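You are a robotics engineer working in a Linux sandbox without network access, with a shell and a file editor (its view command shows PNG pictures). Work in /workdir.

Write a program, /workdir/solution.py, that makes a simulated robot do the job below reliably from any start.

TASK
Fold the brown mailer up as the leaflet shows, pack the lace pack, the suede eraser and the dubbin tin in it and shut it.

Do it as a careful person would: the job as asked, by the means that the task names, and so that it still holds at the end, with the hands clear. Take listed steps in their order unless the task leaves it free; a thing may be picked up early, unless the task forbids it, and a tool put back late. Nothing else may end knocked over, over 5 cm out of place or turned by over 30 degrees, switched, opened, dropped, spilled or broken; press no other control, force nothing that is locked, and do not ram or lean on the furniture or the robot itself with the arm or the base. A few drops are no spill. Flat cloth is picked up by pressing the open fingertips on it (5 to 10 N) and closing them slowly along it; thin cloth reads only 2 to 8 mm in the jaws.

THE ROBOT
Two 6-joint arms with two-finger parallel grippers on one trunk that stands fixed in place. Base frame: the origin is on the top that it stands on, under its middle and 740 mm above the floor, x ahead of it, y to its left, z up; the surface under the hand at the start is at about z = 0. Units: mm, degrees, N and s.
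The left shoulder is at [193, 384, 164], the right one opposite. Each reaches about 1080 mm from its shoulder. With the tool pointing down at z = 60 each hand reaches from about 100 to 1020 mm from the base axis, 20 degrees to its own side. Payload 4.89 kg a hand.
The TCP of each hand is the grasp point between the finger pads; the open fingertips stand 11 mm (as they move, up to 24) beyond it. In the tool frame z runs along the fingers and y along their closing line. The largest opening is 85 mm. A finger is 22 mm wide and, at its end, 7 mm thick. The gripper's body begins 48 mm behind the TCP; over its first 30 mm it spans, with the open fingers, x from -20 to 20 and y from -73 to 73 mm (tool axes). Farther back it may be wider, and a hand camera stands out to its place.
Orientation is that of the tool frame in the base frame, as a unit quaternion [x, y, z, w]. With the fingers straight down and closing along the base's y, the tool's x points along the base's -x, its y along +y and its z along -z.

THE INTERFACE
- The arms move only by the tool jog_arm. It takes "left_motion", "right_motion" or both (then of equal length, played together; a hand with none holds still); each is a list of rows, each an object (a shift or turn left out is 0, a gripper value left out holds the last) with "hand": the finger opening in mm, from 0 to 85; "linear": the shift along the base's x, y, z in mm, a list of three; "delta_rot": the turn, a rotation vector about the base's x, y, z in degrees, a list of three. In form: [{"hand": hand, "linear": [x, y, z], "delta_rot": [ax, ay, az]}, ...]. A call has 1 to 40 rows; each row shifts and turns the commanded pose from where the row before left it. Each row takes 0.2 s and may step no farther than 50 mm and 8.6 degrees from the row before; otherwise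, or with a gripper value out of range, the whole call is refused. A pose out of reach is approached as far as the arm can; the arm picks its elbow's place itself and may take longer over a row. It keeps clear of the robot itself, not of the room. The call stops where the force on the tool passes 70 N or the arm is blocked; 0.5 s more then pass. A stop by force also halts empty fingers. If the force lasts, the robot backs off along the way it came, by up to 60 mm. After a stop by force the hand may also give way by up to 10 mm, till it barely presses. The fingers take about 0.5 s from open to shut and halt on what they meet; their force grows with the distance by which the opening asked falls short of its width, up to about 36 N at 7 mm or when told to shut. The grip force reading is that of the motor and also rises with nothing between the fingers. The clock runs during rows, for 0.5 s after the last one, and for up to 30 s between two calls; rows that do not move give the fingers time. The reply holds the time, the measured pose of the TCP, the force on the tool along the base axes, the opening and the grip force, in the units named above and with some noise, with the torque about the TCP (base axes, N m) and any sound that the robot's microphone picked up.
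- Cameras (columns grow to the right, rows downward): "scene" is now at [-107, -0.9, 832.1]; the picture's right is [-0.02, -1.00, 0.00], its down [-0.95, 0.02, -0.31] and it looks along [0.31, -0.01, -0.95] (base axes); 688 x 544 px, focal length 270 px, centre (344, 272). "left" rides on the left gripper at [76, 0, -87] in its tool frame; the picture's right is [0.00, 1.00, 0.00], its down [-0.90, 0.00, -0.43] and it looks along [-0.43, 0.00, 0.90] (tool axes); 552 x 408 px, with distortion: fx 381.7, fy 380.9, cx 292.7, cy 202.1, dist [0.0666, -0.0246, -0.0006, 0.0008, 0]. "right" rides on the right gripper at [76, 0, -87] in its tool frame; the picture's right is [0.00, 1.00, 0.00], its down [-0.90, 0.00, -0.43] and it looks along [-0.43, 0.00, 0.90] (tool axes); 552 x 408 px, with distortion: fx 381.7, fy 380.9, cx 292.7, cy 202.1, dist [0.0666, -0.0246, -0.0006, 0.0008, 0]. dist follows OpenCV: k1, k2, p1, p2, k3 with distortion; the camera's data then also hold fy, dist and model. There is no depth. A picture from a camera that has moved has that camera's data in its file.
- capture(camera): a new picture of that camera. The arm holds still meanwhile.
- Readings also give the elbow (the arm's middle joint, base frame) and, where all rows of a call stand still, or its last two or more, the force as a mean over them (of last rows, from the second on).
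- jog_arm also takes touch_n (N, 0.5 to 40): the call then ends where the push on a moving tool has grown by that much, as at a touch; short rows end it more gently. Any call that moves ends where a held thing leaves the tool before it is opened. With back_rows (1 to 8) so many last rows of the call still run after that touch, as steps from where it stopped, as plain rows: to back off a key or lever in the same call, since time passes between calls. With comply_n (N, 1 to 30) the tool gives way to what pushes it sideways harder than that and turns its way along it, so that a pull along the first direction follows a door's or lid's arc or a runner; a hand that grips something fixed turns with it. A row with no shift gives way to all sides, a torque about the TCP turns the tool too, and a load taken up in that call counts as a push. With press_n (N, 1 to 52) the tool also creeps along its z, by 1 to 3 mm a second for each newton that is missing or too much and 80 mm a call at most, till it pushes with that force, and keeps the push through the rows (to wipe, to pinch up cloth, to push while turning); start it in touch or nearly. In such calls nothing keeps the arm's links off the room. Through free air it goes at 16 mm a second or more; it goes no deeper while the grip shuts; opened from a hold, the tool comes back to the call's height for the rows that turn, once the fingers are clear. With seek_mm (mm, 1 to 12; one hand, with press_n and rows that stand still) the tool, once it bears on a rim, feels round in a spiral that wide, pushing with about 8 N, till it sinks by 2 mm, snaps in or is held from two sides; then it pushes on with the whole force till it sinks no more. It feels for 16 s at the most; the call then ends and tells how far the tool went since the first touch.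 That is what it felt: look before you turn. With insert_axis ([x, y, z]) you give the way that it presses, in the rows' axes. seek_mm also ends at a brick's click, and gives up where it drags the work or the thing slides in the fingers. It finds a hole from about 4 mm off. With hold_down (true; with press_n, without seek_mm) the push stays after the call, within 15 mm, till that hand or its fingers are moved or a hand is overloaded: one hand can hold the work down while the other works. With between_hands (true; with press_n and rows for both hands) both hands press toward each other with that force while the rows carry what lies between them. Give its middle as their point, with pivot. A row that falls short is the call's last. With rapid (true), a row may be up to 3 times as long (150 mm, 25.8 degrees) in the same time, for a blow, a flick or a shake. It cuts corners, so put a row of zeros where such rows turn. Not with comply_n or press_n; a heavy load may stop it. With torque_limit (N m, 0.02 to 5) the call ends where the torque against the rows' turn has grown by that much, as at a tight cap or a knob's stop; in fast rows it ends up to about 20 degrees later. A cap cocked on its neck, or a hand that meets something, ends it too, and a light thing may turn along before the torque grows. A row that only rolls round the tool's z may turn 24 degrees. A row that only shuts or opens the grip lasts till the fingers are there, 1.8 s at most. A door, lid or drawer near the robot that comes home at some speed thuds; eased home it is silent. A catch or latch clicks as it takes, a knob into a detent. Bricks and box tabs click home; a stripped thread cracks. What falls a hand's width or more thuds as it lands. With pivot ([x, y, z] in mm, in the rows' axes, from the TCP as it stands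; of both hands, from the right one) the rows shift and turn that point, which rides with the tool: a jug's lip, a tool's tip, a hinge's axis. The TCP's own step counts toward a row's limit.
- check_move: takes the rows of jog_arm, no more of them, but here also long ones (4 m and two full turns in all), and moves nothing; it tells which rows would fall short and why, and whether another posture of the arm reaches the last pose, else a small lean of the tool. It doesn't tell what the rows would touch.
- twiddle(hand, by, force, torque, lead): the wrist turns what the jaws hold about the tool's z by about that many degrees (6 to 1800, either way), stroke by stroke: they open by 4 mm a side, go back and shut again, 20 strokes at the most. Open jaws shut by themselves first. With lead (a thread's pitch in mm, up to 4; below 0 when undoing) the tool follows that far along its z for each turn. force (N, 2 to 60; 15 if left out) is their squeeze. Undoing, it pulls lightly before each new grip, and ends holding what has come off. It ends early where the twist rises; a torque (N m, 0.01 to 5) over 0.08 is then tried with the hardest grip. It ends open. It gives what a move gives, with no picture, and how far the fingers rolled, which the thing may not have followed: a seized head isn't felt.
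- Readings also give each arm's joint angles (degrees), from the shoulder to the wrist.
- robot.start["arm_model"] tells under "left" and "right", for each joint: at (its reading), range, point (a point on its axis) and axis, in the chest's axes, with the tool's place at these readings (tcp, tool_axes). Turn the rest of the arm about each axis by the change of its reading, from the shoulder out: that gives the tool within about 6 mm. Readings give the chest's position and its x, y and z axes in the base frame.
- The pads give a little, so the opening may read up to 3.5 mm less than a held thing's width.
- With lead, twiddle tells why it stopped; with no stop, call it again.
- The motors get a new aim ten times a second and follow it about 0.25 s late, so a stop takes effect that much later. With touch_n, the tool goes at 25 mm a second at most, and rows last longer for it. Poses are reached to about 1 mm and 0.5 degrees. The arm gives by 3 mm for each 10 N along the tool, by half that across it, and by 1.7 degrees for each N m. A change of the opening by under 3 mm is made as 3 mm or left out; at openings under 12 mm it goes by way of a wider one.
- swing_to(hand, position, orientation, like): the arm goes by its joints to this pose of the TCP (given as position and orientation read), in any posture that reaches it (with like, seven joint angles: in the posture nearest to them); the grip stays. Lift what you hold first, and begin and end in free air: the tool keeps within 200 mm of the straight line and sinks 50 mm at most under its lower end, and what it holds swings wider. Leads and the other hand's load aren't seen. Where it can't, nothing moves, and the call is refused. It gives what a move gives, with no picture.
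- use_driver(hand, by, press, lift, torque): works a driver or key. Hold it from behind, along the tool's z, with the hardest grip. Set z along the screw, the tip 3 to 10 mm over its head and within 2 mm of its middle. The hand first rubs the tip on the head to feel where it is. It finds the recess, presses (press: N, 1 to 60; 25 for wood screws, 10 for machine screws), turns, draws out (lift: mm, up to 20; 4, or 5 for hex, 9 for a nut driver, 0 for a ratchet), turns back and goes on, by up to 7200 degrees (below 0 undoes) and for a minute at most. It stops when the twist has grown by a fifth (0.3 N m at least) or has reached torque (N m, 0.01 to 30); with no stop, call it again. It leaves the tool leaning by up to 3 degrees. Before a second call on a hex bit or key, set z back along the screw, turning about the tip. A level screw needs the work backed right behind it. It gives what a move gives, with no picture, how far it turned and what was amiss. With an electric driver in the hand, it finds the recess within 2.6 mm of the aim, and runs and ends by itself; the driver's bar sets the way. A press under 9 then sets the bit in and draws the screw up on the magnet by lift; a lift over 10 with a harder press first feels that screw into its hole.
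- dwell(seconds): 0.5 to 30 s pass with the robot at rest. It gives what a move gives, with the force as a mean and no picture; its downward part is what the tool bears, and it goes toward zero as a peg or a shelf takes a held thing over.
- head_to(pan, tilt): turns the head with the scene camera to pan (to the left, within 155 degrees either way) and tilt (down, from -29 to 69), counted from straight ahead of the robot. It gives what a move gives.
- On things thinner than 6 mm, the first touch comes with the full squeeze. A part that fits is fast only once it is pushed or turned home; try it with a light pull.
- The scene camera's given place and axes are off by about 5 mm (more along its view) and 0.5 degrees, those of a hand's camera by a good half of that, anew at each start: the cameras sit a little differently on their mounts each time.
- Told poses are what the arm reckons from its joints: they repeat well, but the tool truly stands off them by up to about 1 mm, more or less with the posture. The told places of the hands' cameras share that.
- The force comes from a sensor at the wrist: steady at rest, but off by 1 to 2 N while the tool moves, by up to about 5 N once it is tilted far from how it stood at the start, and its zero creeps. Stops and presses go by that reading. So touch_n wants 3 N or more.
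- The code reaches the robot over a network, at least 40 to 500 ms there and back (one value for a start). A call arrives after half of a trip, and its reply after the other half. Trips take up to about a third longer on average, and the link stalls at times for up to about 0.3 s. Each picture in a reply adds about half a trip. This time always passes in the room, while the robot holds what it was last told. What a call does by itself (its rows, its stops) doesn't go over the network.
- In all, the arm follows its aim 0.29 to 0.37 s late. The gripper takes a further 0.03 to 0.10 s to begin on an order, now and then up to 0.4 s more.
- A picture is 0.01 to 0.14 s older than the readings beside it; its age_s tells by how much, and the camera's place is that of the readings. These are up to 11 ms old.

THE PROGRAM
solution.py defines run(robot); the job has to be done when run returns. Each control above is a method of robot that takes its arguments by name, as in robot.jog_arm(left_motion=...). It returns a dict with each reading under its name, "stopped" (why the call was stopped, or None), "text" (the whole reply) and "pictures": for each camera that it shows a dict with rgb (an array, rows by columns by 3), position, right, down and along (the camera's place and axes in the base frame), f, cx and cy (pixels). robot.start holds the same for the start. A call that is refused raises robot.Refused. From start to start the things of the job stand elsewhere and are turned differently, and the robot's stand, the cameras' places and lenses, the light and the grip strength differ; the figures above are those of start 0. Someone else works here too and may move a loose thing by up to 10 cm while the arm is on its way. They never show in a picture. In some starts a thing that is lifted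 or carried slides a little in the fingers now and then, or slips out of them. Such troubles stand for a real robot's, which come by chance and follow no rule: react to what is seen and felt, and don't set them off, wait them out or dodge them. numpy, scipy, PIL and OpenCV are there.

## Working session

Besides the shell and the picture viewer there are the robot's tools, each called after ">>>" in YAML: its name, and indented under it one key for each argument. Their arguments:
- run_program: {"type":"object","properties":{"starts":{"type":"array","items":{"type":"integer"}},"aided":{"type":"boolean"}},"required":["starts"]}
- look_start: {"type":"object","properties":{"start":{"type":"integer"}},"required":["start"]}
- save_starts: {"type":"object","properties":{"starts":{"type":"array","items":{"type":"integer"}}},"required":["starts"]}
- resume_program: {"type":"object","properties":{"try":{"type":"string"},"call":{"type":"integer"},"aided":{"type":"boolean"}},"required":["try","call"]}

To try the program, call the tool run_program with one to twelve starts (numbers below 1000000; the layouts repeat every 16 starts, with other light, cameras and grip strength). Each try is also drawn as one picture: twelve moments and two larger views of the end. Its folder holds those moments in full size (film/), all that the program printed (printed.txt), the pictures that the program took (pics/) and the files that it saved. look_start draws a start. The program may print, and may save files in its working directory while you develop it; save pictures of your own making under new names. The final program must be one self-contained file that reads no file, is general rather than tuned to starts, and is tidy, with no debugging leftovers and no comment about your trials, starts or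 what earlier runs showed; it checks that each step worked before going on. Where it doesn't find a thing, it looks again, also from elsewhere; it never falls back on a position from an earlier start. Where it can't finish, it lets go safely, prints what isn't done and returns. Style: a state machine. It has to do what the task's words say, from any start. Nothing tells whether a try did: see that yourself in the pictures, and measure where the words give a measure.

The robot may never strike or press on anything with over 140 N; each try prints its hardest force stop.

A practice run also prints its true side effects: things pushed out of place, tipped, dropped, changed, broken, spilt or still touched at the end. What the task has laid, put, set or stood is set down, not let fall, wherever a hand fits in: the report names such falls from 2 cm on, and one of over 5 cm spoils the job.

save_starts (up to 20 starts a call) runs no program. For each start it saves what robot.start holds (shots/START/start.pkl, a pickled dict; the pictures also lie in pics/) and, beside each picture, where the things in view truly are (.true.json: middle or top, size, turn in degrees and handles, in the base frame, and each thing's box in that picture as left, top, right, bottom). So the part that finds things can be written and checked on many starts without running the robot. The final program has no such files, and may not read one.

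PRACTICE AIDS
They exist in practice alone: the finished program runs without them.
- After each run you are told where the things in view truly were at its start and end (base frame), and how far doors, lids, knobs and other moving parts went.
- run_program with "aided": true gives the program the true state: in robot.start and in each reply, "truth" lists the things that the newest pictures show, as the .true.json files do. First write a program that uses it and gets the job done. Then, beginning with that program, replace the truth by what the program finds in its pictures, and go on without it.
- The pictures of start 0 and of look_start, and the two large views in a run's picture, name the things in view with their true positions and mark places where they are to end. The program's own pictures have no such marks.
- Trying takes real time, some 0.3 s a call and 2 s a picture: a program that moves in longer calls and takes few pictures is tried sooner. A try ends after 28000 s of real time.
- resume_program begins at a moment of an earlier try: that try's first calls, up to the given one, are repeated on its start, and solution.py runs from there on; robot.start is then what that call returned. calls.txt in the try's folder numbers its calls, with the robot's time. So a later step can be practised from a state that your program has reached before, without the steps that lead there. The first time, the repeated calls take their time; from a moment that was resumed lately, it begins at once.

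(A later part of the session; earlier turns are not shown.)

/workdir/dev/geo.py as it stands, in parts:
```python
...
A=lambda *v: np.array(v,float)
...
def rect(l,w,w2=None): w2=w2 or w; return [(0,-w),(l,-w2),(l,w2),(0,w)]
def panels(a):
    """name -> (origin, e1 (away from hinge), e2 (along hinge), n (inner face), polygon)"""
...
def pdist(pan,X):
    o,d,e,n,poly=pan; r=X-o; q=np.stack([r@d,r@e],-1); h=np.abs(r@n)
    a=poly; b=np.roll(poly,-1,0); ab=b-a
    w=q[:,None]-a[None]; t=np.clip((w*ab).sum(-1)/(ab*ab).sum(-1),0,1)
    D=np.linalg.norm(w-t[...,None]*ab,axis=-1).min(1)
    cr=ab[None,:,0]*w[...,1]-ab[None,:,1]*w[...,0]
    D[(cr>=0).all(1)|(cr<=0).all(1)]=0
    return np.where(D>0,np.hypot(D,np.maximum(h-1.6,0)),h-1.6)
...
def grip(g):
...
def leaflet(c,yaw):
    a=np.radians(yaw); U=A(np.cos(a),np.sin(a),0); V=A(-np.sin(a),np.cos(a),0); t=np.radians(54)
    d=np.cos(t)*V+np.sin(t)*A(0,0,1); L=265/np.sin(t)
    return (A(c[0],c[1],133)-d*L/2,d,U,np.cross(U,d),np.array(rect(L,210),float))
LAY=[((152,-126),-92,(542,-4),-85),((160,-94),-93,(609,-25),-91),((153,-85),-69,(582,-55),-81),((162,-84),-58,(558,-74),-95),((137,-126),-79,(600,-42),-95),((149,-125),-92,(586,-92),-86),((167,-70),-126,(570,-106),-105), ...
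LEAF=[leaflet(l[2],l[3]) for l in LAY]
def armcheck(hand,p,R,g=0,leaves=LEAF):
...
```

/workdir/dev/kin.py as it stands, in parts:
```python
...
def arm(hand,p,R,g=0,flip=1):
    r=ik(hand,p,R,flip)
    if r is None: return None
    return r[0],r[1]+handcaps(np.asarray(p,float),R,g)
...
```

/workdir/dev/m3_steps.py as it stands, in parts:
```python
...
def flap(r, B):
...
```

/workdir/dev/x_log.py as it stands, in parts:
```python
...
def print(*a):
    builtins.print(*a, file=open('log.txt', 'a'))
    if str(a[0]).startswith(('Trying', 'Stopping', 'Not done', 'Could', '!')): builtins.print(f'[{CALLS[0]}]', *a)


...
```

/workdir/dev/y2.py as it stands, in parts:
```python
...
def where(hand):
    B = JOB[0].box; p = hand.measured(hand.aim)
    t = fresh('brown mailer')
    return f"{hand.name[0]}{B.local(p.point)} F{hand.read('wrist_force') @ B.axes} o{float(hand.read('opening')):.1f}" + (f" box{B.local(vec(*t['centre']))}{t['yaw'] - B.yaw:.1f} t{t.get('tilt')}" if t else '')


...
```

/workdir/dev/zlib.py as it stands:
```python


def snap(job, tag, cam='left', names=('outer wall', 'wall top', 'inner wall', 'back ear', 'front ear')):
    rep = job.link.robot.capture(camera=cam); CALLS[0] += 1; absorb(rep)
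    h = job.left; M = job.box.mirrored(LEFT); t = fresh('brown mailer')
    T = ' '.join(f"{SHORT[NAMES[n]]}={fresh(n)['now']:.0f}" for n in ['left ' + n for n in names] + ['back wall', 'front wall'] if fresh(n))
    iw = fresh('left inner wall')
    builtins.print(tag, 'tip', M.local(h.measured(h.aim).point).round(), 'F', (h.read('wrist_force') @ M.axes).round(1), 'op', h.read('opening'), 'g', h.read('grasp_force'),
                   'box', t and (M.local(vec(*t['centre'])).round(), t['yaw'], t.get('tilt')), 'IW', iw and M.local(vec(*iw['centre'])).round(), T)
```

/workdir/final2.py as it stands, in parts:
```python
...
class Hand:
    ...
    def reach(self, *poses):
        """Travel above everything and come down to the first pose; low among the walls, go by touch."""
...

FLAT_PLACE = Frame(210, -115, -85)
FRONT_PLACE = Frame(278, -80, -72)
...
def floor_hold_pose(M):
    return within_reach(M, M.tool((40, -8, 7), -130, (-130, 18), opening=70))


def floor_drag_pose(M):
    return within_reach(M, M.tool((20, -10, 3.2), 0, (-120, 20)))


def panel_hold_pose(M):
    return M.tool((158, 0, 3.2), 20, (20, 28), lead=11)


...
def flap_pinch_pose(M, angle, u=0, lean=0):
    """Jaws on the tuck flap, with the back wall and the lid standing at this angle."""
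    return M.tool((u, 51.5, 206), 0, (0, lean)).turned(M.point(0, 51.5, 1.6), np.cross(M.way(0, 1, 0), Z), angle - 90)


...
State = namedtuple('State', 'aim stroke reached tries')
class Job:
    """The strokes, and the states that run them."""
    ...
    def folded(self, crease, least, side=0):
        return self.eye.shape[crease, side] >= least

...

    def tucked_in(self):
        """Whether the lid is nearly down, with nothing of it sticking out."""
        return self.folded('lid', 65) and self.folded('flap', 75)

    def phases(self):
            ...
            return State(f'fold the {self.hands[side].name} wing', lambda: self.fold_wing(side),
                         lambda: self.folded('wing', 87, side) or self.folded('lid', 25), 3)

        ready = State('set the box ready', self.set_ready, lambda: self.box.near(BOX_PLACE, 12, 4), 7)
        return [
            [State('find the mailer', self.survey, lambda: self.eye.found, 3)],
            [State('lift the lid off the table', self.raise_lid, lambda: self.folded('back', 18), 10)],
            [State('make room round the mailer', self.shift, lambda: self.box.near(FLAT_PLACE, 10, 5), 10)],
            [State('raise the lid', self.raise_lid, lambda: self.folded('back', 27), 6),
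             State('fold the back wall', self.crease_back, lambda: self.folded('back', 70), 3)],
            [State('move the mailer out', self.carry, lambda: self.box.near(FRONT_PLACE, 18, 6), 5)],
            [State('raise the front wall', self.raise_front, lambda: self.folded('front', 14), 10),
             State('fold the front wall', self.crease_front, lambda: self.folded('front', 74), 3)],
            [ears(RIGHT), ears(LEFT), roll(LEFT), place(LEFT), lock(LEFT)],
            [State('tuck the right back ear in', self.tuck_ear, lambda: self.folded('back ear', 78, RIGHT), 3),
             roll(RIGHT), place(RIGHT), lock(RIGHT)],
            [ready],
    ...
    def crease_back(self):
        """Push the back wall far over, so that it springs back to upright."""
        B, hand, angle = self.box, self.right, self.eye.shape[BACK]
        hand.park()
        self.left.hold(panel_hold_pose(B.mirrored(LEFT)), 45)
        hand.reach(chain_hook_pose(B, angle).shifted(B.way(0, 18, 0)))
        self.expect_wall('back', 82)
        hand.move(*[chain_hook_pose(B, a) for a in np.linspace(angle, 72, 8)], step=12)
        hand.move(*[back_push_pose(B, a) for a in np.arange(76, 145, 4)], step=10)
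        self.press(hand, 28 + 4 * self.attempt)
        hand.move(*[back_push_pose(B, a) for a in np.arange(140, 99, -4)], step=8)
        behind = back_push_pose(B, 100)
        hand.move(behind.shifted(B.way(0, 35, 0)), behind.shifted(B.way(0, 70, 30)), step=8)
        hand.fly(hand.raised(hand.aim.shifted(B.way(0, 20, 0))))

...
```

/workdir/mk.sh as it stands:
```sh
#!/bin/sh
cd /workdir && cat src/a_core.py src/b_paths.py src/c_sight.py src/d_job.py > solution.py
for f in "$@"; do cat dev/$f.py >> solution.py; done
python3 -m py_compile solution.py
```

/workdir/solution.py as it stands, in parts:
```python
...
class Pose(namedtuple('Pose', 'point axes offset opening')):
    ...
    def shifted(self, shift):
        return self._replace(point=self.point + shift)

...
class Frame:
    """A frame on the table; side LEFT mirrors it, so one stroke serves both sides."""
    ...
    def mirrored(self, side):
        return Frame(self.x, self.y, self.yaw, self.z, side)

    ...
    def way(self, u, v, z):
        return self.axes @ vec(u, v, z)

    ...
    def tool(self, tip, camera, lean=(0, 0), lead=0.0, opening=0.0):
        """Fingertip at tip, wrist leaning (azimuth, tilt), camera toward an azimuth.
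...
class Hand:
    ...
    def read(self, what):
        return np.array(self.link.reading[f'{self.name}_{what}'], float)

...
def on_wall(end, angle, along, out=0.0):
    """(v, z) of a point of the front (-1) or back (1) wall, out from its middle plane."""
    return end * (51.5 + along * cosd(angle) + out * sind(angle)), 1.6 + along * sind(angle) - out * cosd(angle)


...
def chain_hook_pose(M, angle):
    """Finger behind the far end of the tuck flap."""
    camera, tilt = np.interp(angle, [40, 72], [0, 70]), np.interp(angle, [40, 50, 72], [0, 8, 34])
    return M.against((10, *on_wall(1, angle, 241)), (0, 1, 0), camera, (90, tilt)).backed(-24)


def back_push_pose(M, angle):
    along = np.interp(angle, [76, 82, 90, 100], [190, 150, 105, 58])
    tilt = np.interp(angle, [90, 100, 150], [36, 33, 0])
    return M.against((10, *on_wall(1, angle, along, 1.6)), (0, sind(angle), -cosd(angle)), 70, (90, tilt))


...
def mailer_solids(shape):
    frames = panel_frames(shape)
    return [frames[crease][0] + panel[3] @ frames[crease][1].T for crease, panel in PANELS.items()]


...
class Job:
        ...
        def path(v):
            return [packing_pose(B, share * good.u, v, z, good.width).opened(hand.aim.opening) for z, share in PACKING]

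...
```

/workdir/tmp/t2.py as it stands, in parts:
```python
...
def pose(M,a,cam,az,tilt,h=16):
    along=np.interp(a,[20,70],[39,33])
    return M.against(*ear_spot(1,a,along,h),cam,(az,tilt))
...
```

View /workdir/tmp/c.png

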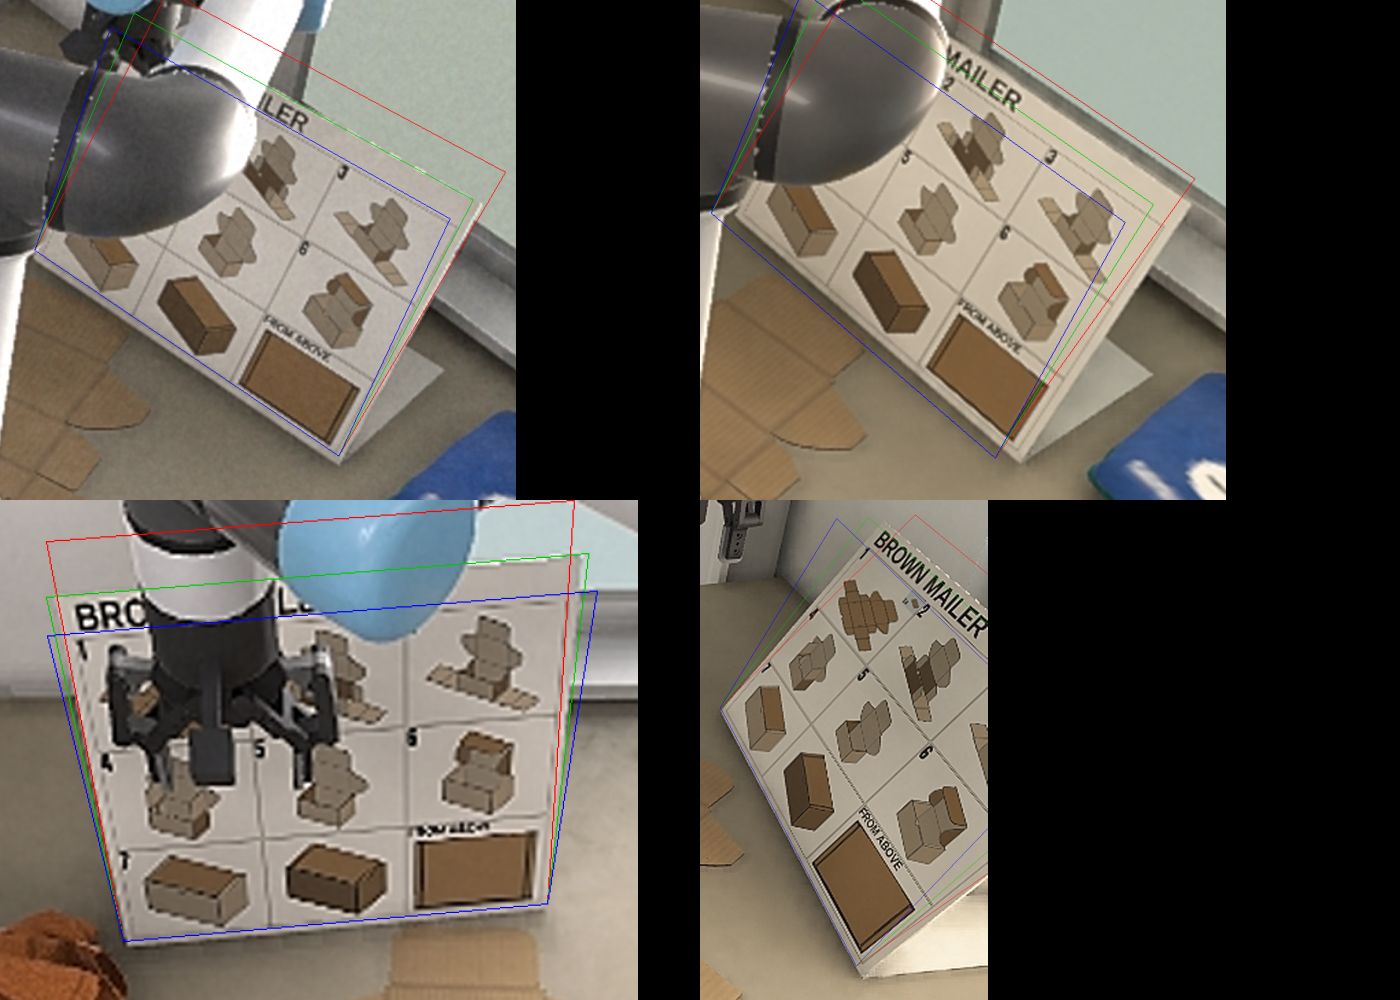

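```bash
cd /workdir && python3 - <<'E'
import re
s=open('dev/geo.py').read()
s=s.replace("t=np.radians(54)","t=np.radians(62.5)").replace("return (A(c[0],c[1],133)-d*L/2,d,U,np.cross(U,d),np.array(rect(L,210),float))","return (A(c[0],c[1],0)-96.5*V,d,U,np.cross(U,d),np.array(rect(L,210),float))")
open('dev/geo.py','w').write(s)
E
cat > tmp/l5.py <<'E'
import zlib, sys; sys.path.append('/workdir/dev'); sys.path.insert(0,'/workdir')
import numpy as np, geo, kin
import solution as S
def sd(leaf,X):
    o,d,e,n,poly=leaf; r=X-o; h=r@n; h=h*np.sign(-n[0]); inside=(r@d>-10)&(r@d<poly[:,0].max())&(abs(r@e)<210)
    return np.where(inside,h,geo.pdist(leaf,X))
def clr(pose,leaf,hand='right',arm=True):
    X0,names=geo.grip(pose.opening); X=pose.tcp+X0@pose.axes.T
    D=sd(leaf,X); i=D.argmin(); best=(round(float(D[i])),str(names[i]))
    r=kin.arm(hand,pose.tcp,pose.axes,pose.opening) if arm else None
    if r is not None:
        for k,a,b,rad in r[1]:
            if k in('w1','w2','w3','fa'):
                Y=a+np.linspace(0,1,8)[:,None]*(b-a); d=geo.pdist(leaf,Y).min()-rad
                if d<best[0]: best=(round(float(d)),k)
    return best
def worst(poses,hand='right',lays=(11,13,0,3,14,15,6)):
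    return min(clr(p,geo.LEAF[l],hand)+(l,) for p in poses for l in lays)
def card(B,ang,lays=(11,13,0,3,14,15,6)):
    sh=dict.fromkeys(S.PANELS,0.); sh.update(x=B.x,y=B.y,yaw=B.yaw); sh.update(ang)
    X=np.vstack(S.mailer_solids(sh)); return min((round(float(sd(geo.LEAF[l],X).min())),l) for l in lays)
if __name__=='__main__':
  for name,lay,B,ang in (('237',13,(211,-111,-85.4),27.4),('240',0,(203.9,-112.3,-83.3),28.5),('247',11,(205.9,-111.7,-84),34.7),('243',3,(211.5,-114,-86),35.8),('238',14,(210.6,-111.7,-84.7),35.3),('236',12,(209,-110,-84.4),28.7)):
    B=S.Frame(*B); print(name,clr(S.chain_hook_pose(B,ang).shifted(B.way(0,18,0)),geo.LEAF[lay]))
  for x in (210,200,195,190):
    B=S.Frame(x+4,-112,-85)
    print('x',x,'card',card(B,{S.BACK:20}),card(B,{S.BACK:27}))
    for ang in (27,31,35):
        print('  hook',ang,[worst([S.chain_hook_pose(B,ang).shifted(B.way(0,s,0))]) for s in (18,10,0)])
    print('  leave',worst([S.back_push_pose(B,100).shifted(B.way(0,70,30))]))
    for ang in (20,28):
      v,z=S.on_wall(1,ang,190)
      print('  turn',ang,[worst([S.Frame(B.x,B.y,h,side=side).tool((72.5+g,v,z-14),0,lead=-11) for h in hs for g in (0,25)],hand) for side,hand,hs in ((-1,'left',(-56,-70,-87.5)),(1,'right',(-133,-115,-100,-82.5)))])
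      v,z=S.on_wall(1,ang,196.5); M=B.mirrored(-1)
      print('  lift',ang,worst([M.tool((85,v,z-8),0,lead=-11)],'left'))
E
python3 tmp/l5.py
```

```text
237 (-26, 'link')
240 (-9, 'link')
247 (-5, 'link')
243 (14, 'link')
238 (25, 'link')
236 (31, 'link')
x 210 card (-17, 11) (6, 11)
  hook 27 [(-40, 'link', 11), (-33, 'link', 11), (-24, 'link', 11)]
  hook 31 [(-26, 'link', 11), (-19, 'link', 11), (-10, 'link', 11)]
  hook 35 [(-11, 'link', 11), (-4, 'link', 11), (5, 'link', 11)]
  leave (15, 'cam', 11)
  turn 20 [(-1, 'link', 13), (-13, 'link', 11)]
  lift 20 (2, 'link', 13)
  turn 28 [(20, 'link', 13), (8, 'link', 11)]
  lift 28 (23, 'link', 13)
x 200 card (-8, 11) (15, 11)
  hook 27 [(-31, 'link', 11), (-24, 'link', 11), (-15, 'link', 11)]
  hook 31 [(-17, 'link', 11), (-10, 'link', 11), (-1, 'link', 11)]
  hook 35 [(-2, 'link', 11), (5, 'link', 11), (14, 'link', 11)]
  leave (24, 'cam', 11)
  turn 20 [(8, 'link', 13), (-4, 'link', 11)]
  lift 20 (11, 'link', 13)
  turn 28 [(28, 'link', 13), (17, 'link', 11)]
  lift 28 (32, 'link', 13)
x 195 card (-4, 11) (19, 11)
  hook 27 [(-26, 'link', 11), (-19, 'link', 11), (-11, 'link', 11)]
  hook 31 [(-12, 'link', 11), (-5, 'link', 11), (3, 'link', 11)]
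  hook 35 [(2, 'link', 11), (9, 'link', 11), (18, 'link', 11)]
  leave (28, 'cam', 11)
  turn 20 [(12, 'link', 13), (1, 'link', 11)]
  lift 20 (15, 'link', 13)
  turn 28 [(33, 'link', 13), (21, 'link', 11)]
  lift 28 (36, 'link', 13)
x 190 card (1, 11) (24, 11)
  hook 27 [(-22, 'link', 11), (-15, 'link', 11), (-6, 'link', 11)]
  hook 31 [(-8, 'link', 11), (-1, 'link', 11), (8, 'link', 11)]
  hook 35 [(7, 'link', 11), (14, 'link', 11), (23, 'link', 11)]
  leave (33, 'cam', 11)
  turn 20 [(16, 'link', 13), (5, 'link', 11)]
  lift 20 (19, 'link', 13)
  turn 28 [(37, 'link', 13), (26, 'link', 11)]
  lift 28 (41, 'link', 13)
```

```bash
cd /workdir && cat dev/x_lift3.py; diff -r src src_final2 && python3 - <<'E'
def sub(f,a,b):
    s=open(f).read(); assert s.count(a)==1,(f,a,s.count(a)); open(f,'w').write(s.replace(a,b))
sub('src/b_paths.py','FLAT_PLACE = Frame(210, -115, -85)','FLAT_PLACE = Frame(200, -115, -85)')
sub('src/d_job.py',"hand.reach(chain_hook_pose(B, angle).shifted(B.way(0, 18, 0)))","hand.reach(chain_hook_pose(B, angle).shifted(B.way(0, 15, 0)))")
sub('src/d_job.py',"State('raise the lid', self.raise_lid, lambda: self.folded('back', 27), 6)","State('raise the lid', self.raise_lid, self.lid_raised, 6)")
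sub('src/d_job.py','''    def tucked_in(self):''','''    def lid_raised(self):
        """Whether a finger can hook the flap. The higher it stands, the farther that finger keeps from the leaflet."""
        return self.folded('back', 32 if self.attempts['raise the lid'] < 2 else 27)

    def tucked_in(self):''')
E
./mk.sh && diff final2.py solution.py
cat > tmp/l6.py <<'E'
from l5 import *
for x in (210,200,192):
  B=S.Frame(x,-115,-85)
  for name,hand,ps in (('panel','left',[S.panel_hold_pose(B.mirrored(-1))]),('floor','right',[S.floor_hold_pose(B)]),('drag','right',[S.floor_drag_pose(B)]),
     ('push','right',[S.back_push_pose(B,a) for a in (76,100,120,144)]),('pinL','left',[B.mirrored(-1).tool((0,0,3.2),0)]),('pinR','right',[B.tool((0,0,3.2),0)]),('flap','right',[S.flap_pinch_pose(B,82)])):
    r=[geo.armcheck(hand,p.tcp,p.axes,p.opening) for p in ps]
    print(x,name,[None if a is None else (a['self'],a['post']) for a in r])
E
cd tmp && python3 l6.py
```

```text
# ---- holder's height and finger force after each call of the lid lift
_jog = Hand.jog
def jog(self, rows, **kw):
    s = _jog(self, rows, **kw)
    if self.name == 'left' and len(rows) >= 20 and TAG[0].startswith(('lift', 'raise the lid')) and not kw:
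        job = JOB[0]; B = job.box
        print('  rows', len(rows), 'FL', job.left.read('wrist_force') @ B.axes, 'FR', job.right.read('wrist_force') @ B.axes, 'Rz', job.right.read('position')[2])
    return s
Hand.jog = jog

_phases = Job.phases
Job.phases = lambda self: _phases(self)[:2]
309c309
< FLAT_PLACE = Frame(210, -115, -85)
---
> FLAT_PLACE = Frame(200, -115, -85)
882a883,886
>     def lid_raised(self):
>         """Whether a finger can hook the flap. The higher it stands, the farther that finger keeps from the leaflet."""
>         return self.folded('back', 32 if self.attempts['raise the lid'] < 2 else 27)
> 
918c922
<             [State('raise the lid', self.raise_lid, lambda: self.folded('back', 27), 6),
---
>             [State('raise the lid', self.raise_lid, self.lid_raised, 6),
1047c1051
<         hand.reach(chain_hook_pose(B, angle).shifted(B.way(0, 18, 0)))
---
>         hand.reach(chain_hook_pose(B, angle).shifted(B.way(0, 15, 0)))
210 panel [((71.0, 'w2-ua'), (109.0, 'link-brk'))]
210 floor [((80.0, 'w3-fa'), (76.0, 'cam-brk'))]
210 drag [((69.0, 'cam-fa'), (102.0, 'body-brk'))]
210 push [((83.0, 'w3-fa'), (188.0, 'ua0-post')), ((83.0, 'w3-fa'), (191.0, 'ua0-post')), ((84.0, 'w3-fa'), (196.0, 'ua0-post')), ((84.0, 'w3-fa'), (153.0, 'lamp-brk'))]
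210 pinL [((85.0, 'w3-fa'), (120.0, 'w2-pole'))]
210 pinR [((84.0, 'w3-fa'), (133.0, 'link-brk'))]
210 flap [((85.0, 'w3-fa'), (198.0, 'ua0-post'))]
200 panel [((66.0, 'w2-ua'), (101.0, 'link-brk'))]
200 floor [((80.0, 'w3-fa'), (69.0, 'cam-brk'))]
200 drag [((69.0, 'cam-fa'), (95.0, 'lamp-brk'))]
200 push [((83.0, 'w3-fa'), (188.0, 'ua0-post')), ((83.0, 'w3-fa'), (192.0, 'ua0-post')), ((84.0, 'w3-fa'), (192.0, 'lamp-brk')), ((84.0, 'w3-fa'), (145.0, 'lamp-brk'))]
200 pinL [((84.0, 'w3-fa'), (112.0, 'cam-brk'))]
200 pinR [((84.0, 'w3-fa'), (126.0, 'link-brk'))]
200 flap [((85.0, 'w3-fa'), (199.0, 'ua0-post'))]
192 panel [((62.0, 'w2-ua'), (96.0, 'link-brk'))]
192 floor [((79.0, 'w2-ua'), (65.0, 'cam-brk'))]
192 drag [((69.0, 'cam-fa'), (88.0, 'lamp-brk'))]
192 push [((83.0, 'w3-fa'), (189.0, 'ua0-post')), ((83.0, 'w3-fa'), (192.0, 'ua0-post')), ((84.0, 'w3-fa'), (185.0, 'lamp-brk')), ((84.0, 'w3-fa'), (139.0, 'lamp-brk'))]
192 pinL [((84.0, 'w3-fa'), (104.0, 'cam-brk'))]
192 pinR [((84.0, 'w3-fa'), (121.0, 'link-brk'))]
192 flap [((85.0, 'w3-fa'), (200.0, 'ua0-post'))]
```

```bash
cd /workdir && grep -n "POST" dev/kin.py; cat > tmp/l7.py <<'E'
from l5 import *
for x,y,yaw in ((210,-115,-85),(204,-108,-83),(200,-115,-85),(194,-108,-80),(194,-108,-90)):
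  B=S.Frame(x,y,yaw); out=[]
  for a in (90,110,120,130,140,150,158):
    P=geo.panels({'B':a}); best=(999,)
    for k,p,q,r in kin.POST:
        Y=(p+np.linspace(0,1,40)[:,None]*(q-p)-B.origin)@B.axes
        for n in ('lid','flap','LW','B','LBE'):
            best=min(best,(round(float(geo.pdist(P[n],Y).min()-r)),n,k))
    out.append((a,)+best)
  print(x,y,yaw,out)
E
cd tmp && python3 l7.py; sed -n 1,60p ../dev/x_log.py
```

```text
44:POST=[('post',np.array([0,0,0.]),np.array([0,0,60.]),45),('brk',np.array([-60,0,120.]),np.array([35,0,120.]),24),('pole',np.array([0,0,120.]),np.array([-130,0,650.]),22),('pole2',np.array([-130,0,650.]),np.array([-130,0,850.]),50)]
210 -115 -85 [(90, 190, 'LW', 'brk'), (110, 140, 'LW', 'brk'), (120, 114, 'LW', 'brk'), (130, 81, 'flap', 'brk'), (140, 52, 'flap', 'brk'), (150, 38, 'flap', 'brk'), (158, 32, 'flap', 'post')]
204 -108 -83 [(90, 180, 'LW', 'brk'), (110, 130, 'LW', 'brk'), (120, 104, 'LW', 'brk'), (130, 73, 'flap', 'brk'), (140, 46, 'flap', 'brk'), (150, 34, 'flap', 'brk'), (158, 28, 'flap', 'post')]
200 -115 -85 [(90, 180, 'LW', 'brk'), (110, 130, 'LW', 'brk'), (120, 104, 'LW', 'brk'), (130, 74, 'flap', 'brk'), (140, 46, 'flap', 'brk'), (150, 35, 'flap', 'brk'), (158, 28, 'flap', 'post')]
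194 -108 -80 [(90, 164, 'LW', 'brk'), (110, 114, 'LW', 'brk'), (120, 88, 'LW', 'brk'), (130, 65, 'LW', 'brk'), (140, 44, 'flap', 'brk'), (150, 38, 'flap', 'brk'), (158, 29, 'flap', 'post')]
194 -108 -90 [(90, 185, 'LW', 'brk'), (110, 133, 'LW', 'brk'), (120, 103, 'flap', 'brk'), (130, 67, 'flap', 'brk'), (140, 34, 'flap', 'brk'), (150, 16, 'flap', 'brk'), (158, 11, 'flap', 'post')]


# ================================================================ DEV (logging only; truth, if any, is only printed)
import pickle, builtins, os


def print(*a):
    builtins.print(*a, file=open('log.txt', 'a'))
    if str(a[0]).startswith(('Trying', 'Stopping', 'Not done', 'Could', '!')): builtins.print(f'[{CALLS[0]}]', *a)


np.set_printoptions(precision=1, suppress=True)
NAMES = {'back wall': ('back', 0), 'front wall': ('front', 0), 'lid': ('lid', 0), 'tuck flap': ('flap', 0)}
for _s, _n in ((LEFT, 'left'), (RIGHT, 'right')):
    for _a, _b in (('back ear', 'back ear'), ('front ear', 'front ear'), ('outer wall', 'outer'), ('wall top', 'top'), ('inner wall', 'inner'), ('lid wing', 'wing')):
        NAMES[f'{_n} {_a}'] = (_b, _s)
SHORT = {k: ''.join(w[0] for w in n.split()).upper() for n, k in NAMES.items()}
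LOOKS = []; SEEN = {}; CALLS = [0]; TAG = ['']; JOB = []; AG = [0]; SAID = {}


def absorb(rep):
    for t in rep.get('truth') or []:
        SEEN[t['name'].replace('brown mailer ', '')] = dict(t, call=CALLS[0])


_call = Link.call
def call(self, control, **kw):
    s = _call(self, control, **kw); CALLS[0] += 1; absorb(self.reading)
    for l in self.reading['text'].splitlines():
        if 'heard' in l: print(f'  [{CALLS[0]}]', l)
    if s and 'as much as' not in s: print(('  ' if 'left the tool' in s else '! ') + f'[{CALLS[0]}] stop:', s[:70])
    return s
Link.call = call


def view(self, zoom=1.0):
    hand = self.hand; rep = hand.link.robot.capture(camera=hand.name); CALLS[0] += 1; absorb(rep)
    pic = dict(rep['pictures'][hand.name]); rec = dict(pic, rgb=cv2.imencode('.png', pic['rgb'])[1])
    rec = dict(pic=rec, zoom=zoom, kind='', tag=TAG[0], call=CALLS[0], seen=dict(SEEN), tips=hand.aim.point, eye={k: (v.copy() if hasattr(v, 'copy') else v) for k, v in vars(self).items() if k not in ('hand', 'overview', 'contents')}, locked=set(JOB[0].locked))
    pickle.dump(rec, open('looks.pkl', 'ab'))
    return View(pic, zoom)
Eye.view = view


def fresh(name):
    return SEEN[name] if name in SEEN and SEEN[name]['call'] == CALLS[0] else None


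_refine = Fit.refine
def refine(self, *a):
    r = _refine(self, *a); AG[0] = r[1]; return r
Fit.refine = refine

_look = Eye.look
def look(self):
    n = CALLS[0]
    try: _look(self)
    finally:
        s = self.shape; t = SEEN.get('brown mailer'); out = []
        for name, k in NAMES.items():
```

```bash
cd /workdir && cat > dev/x_part.py <<'E'


_phases = Job.phases
Job.phases = lambda self: _phases(self)[:4]
E
./mk.sh x_log x_part
```

```text
(no output)
```

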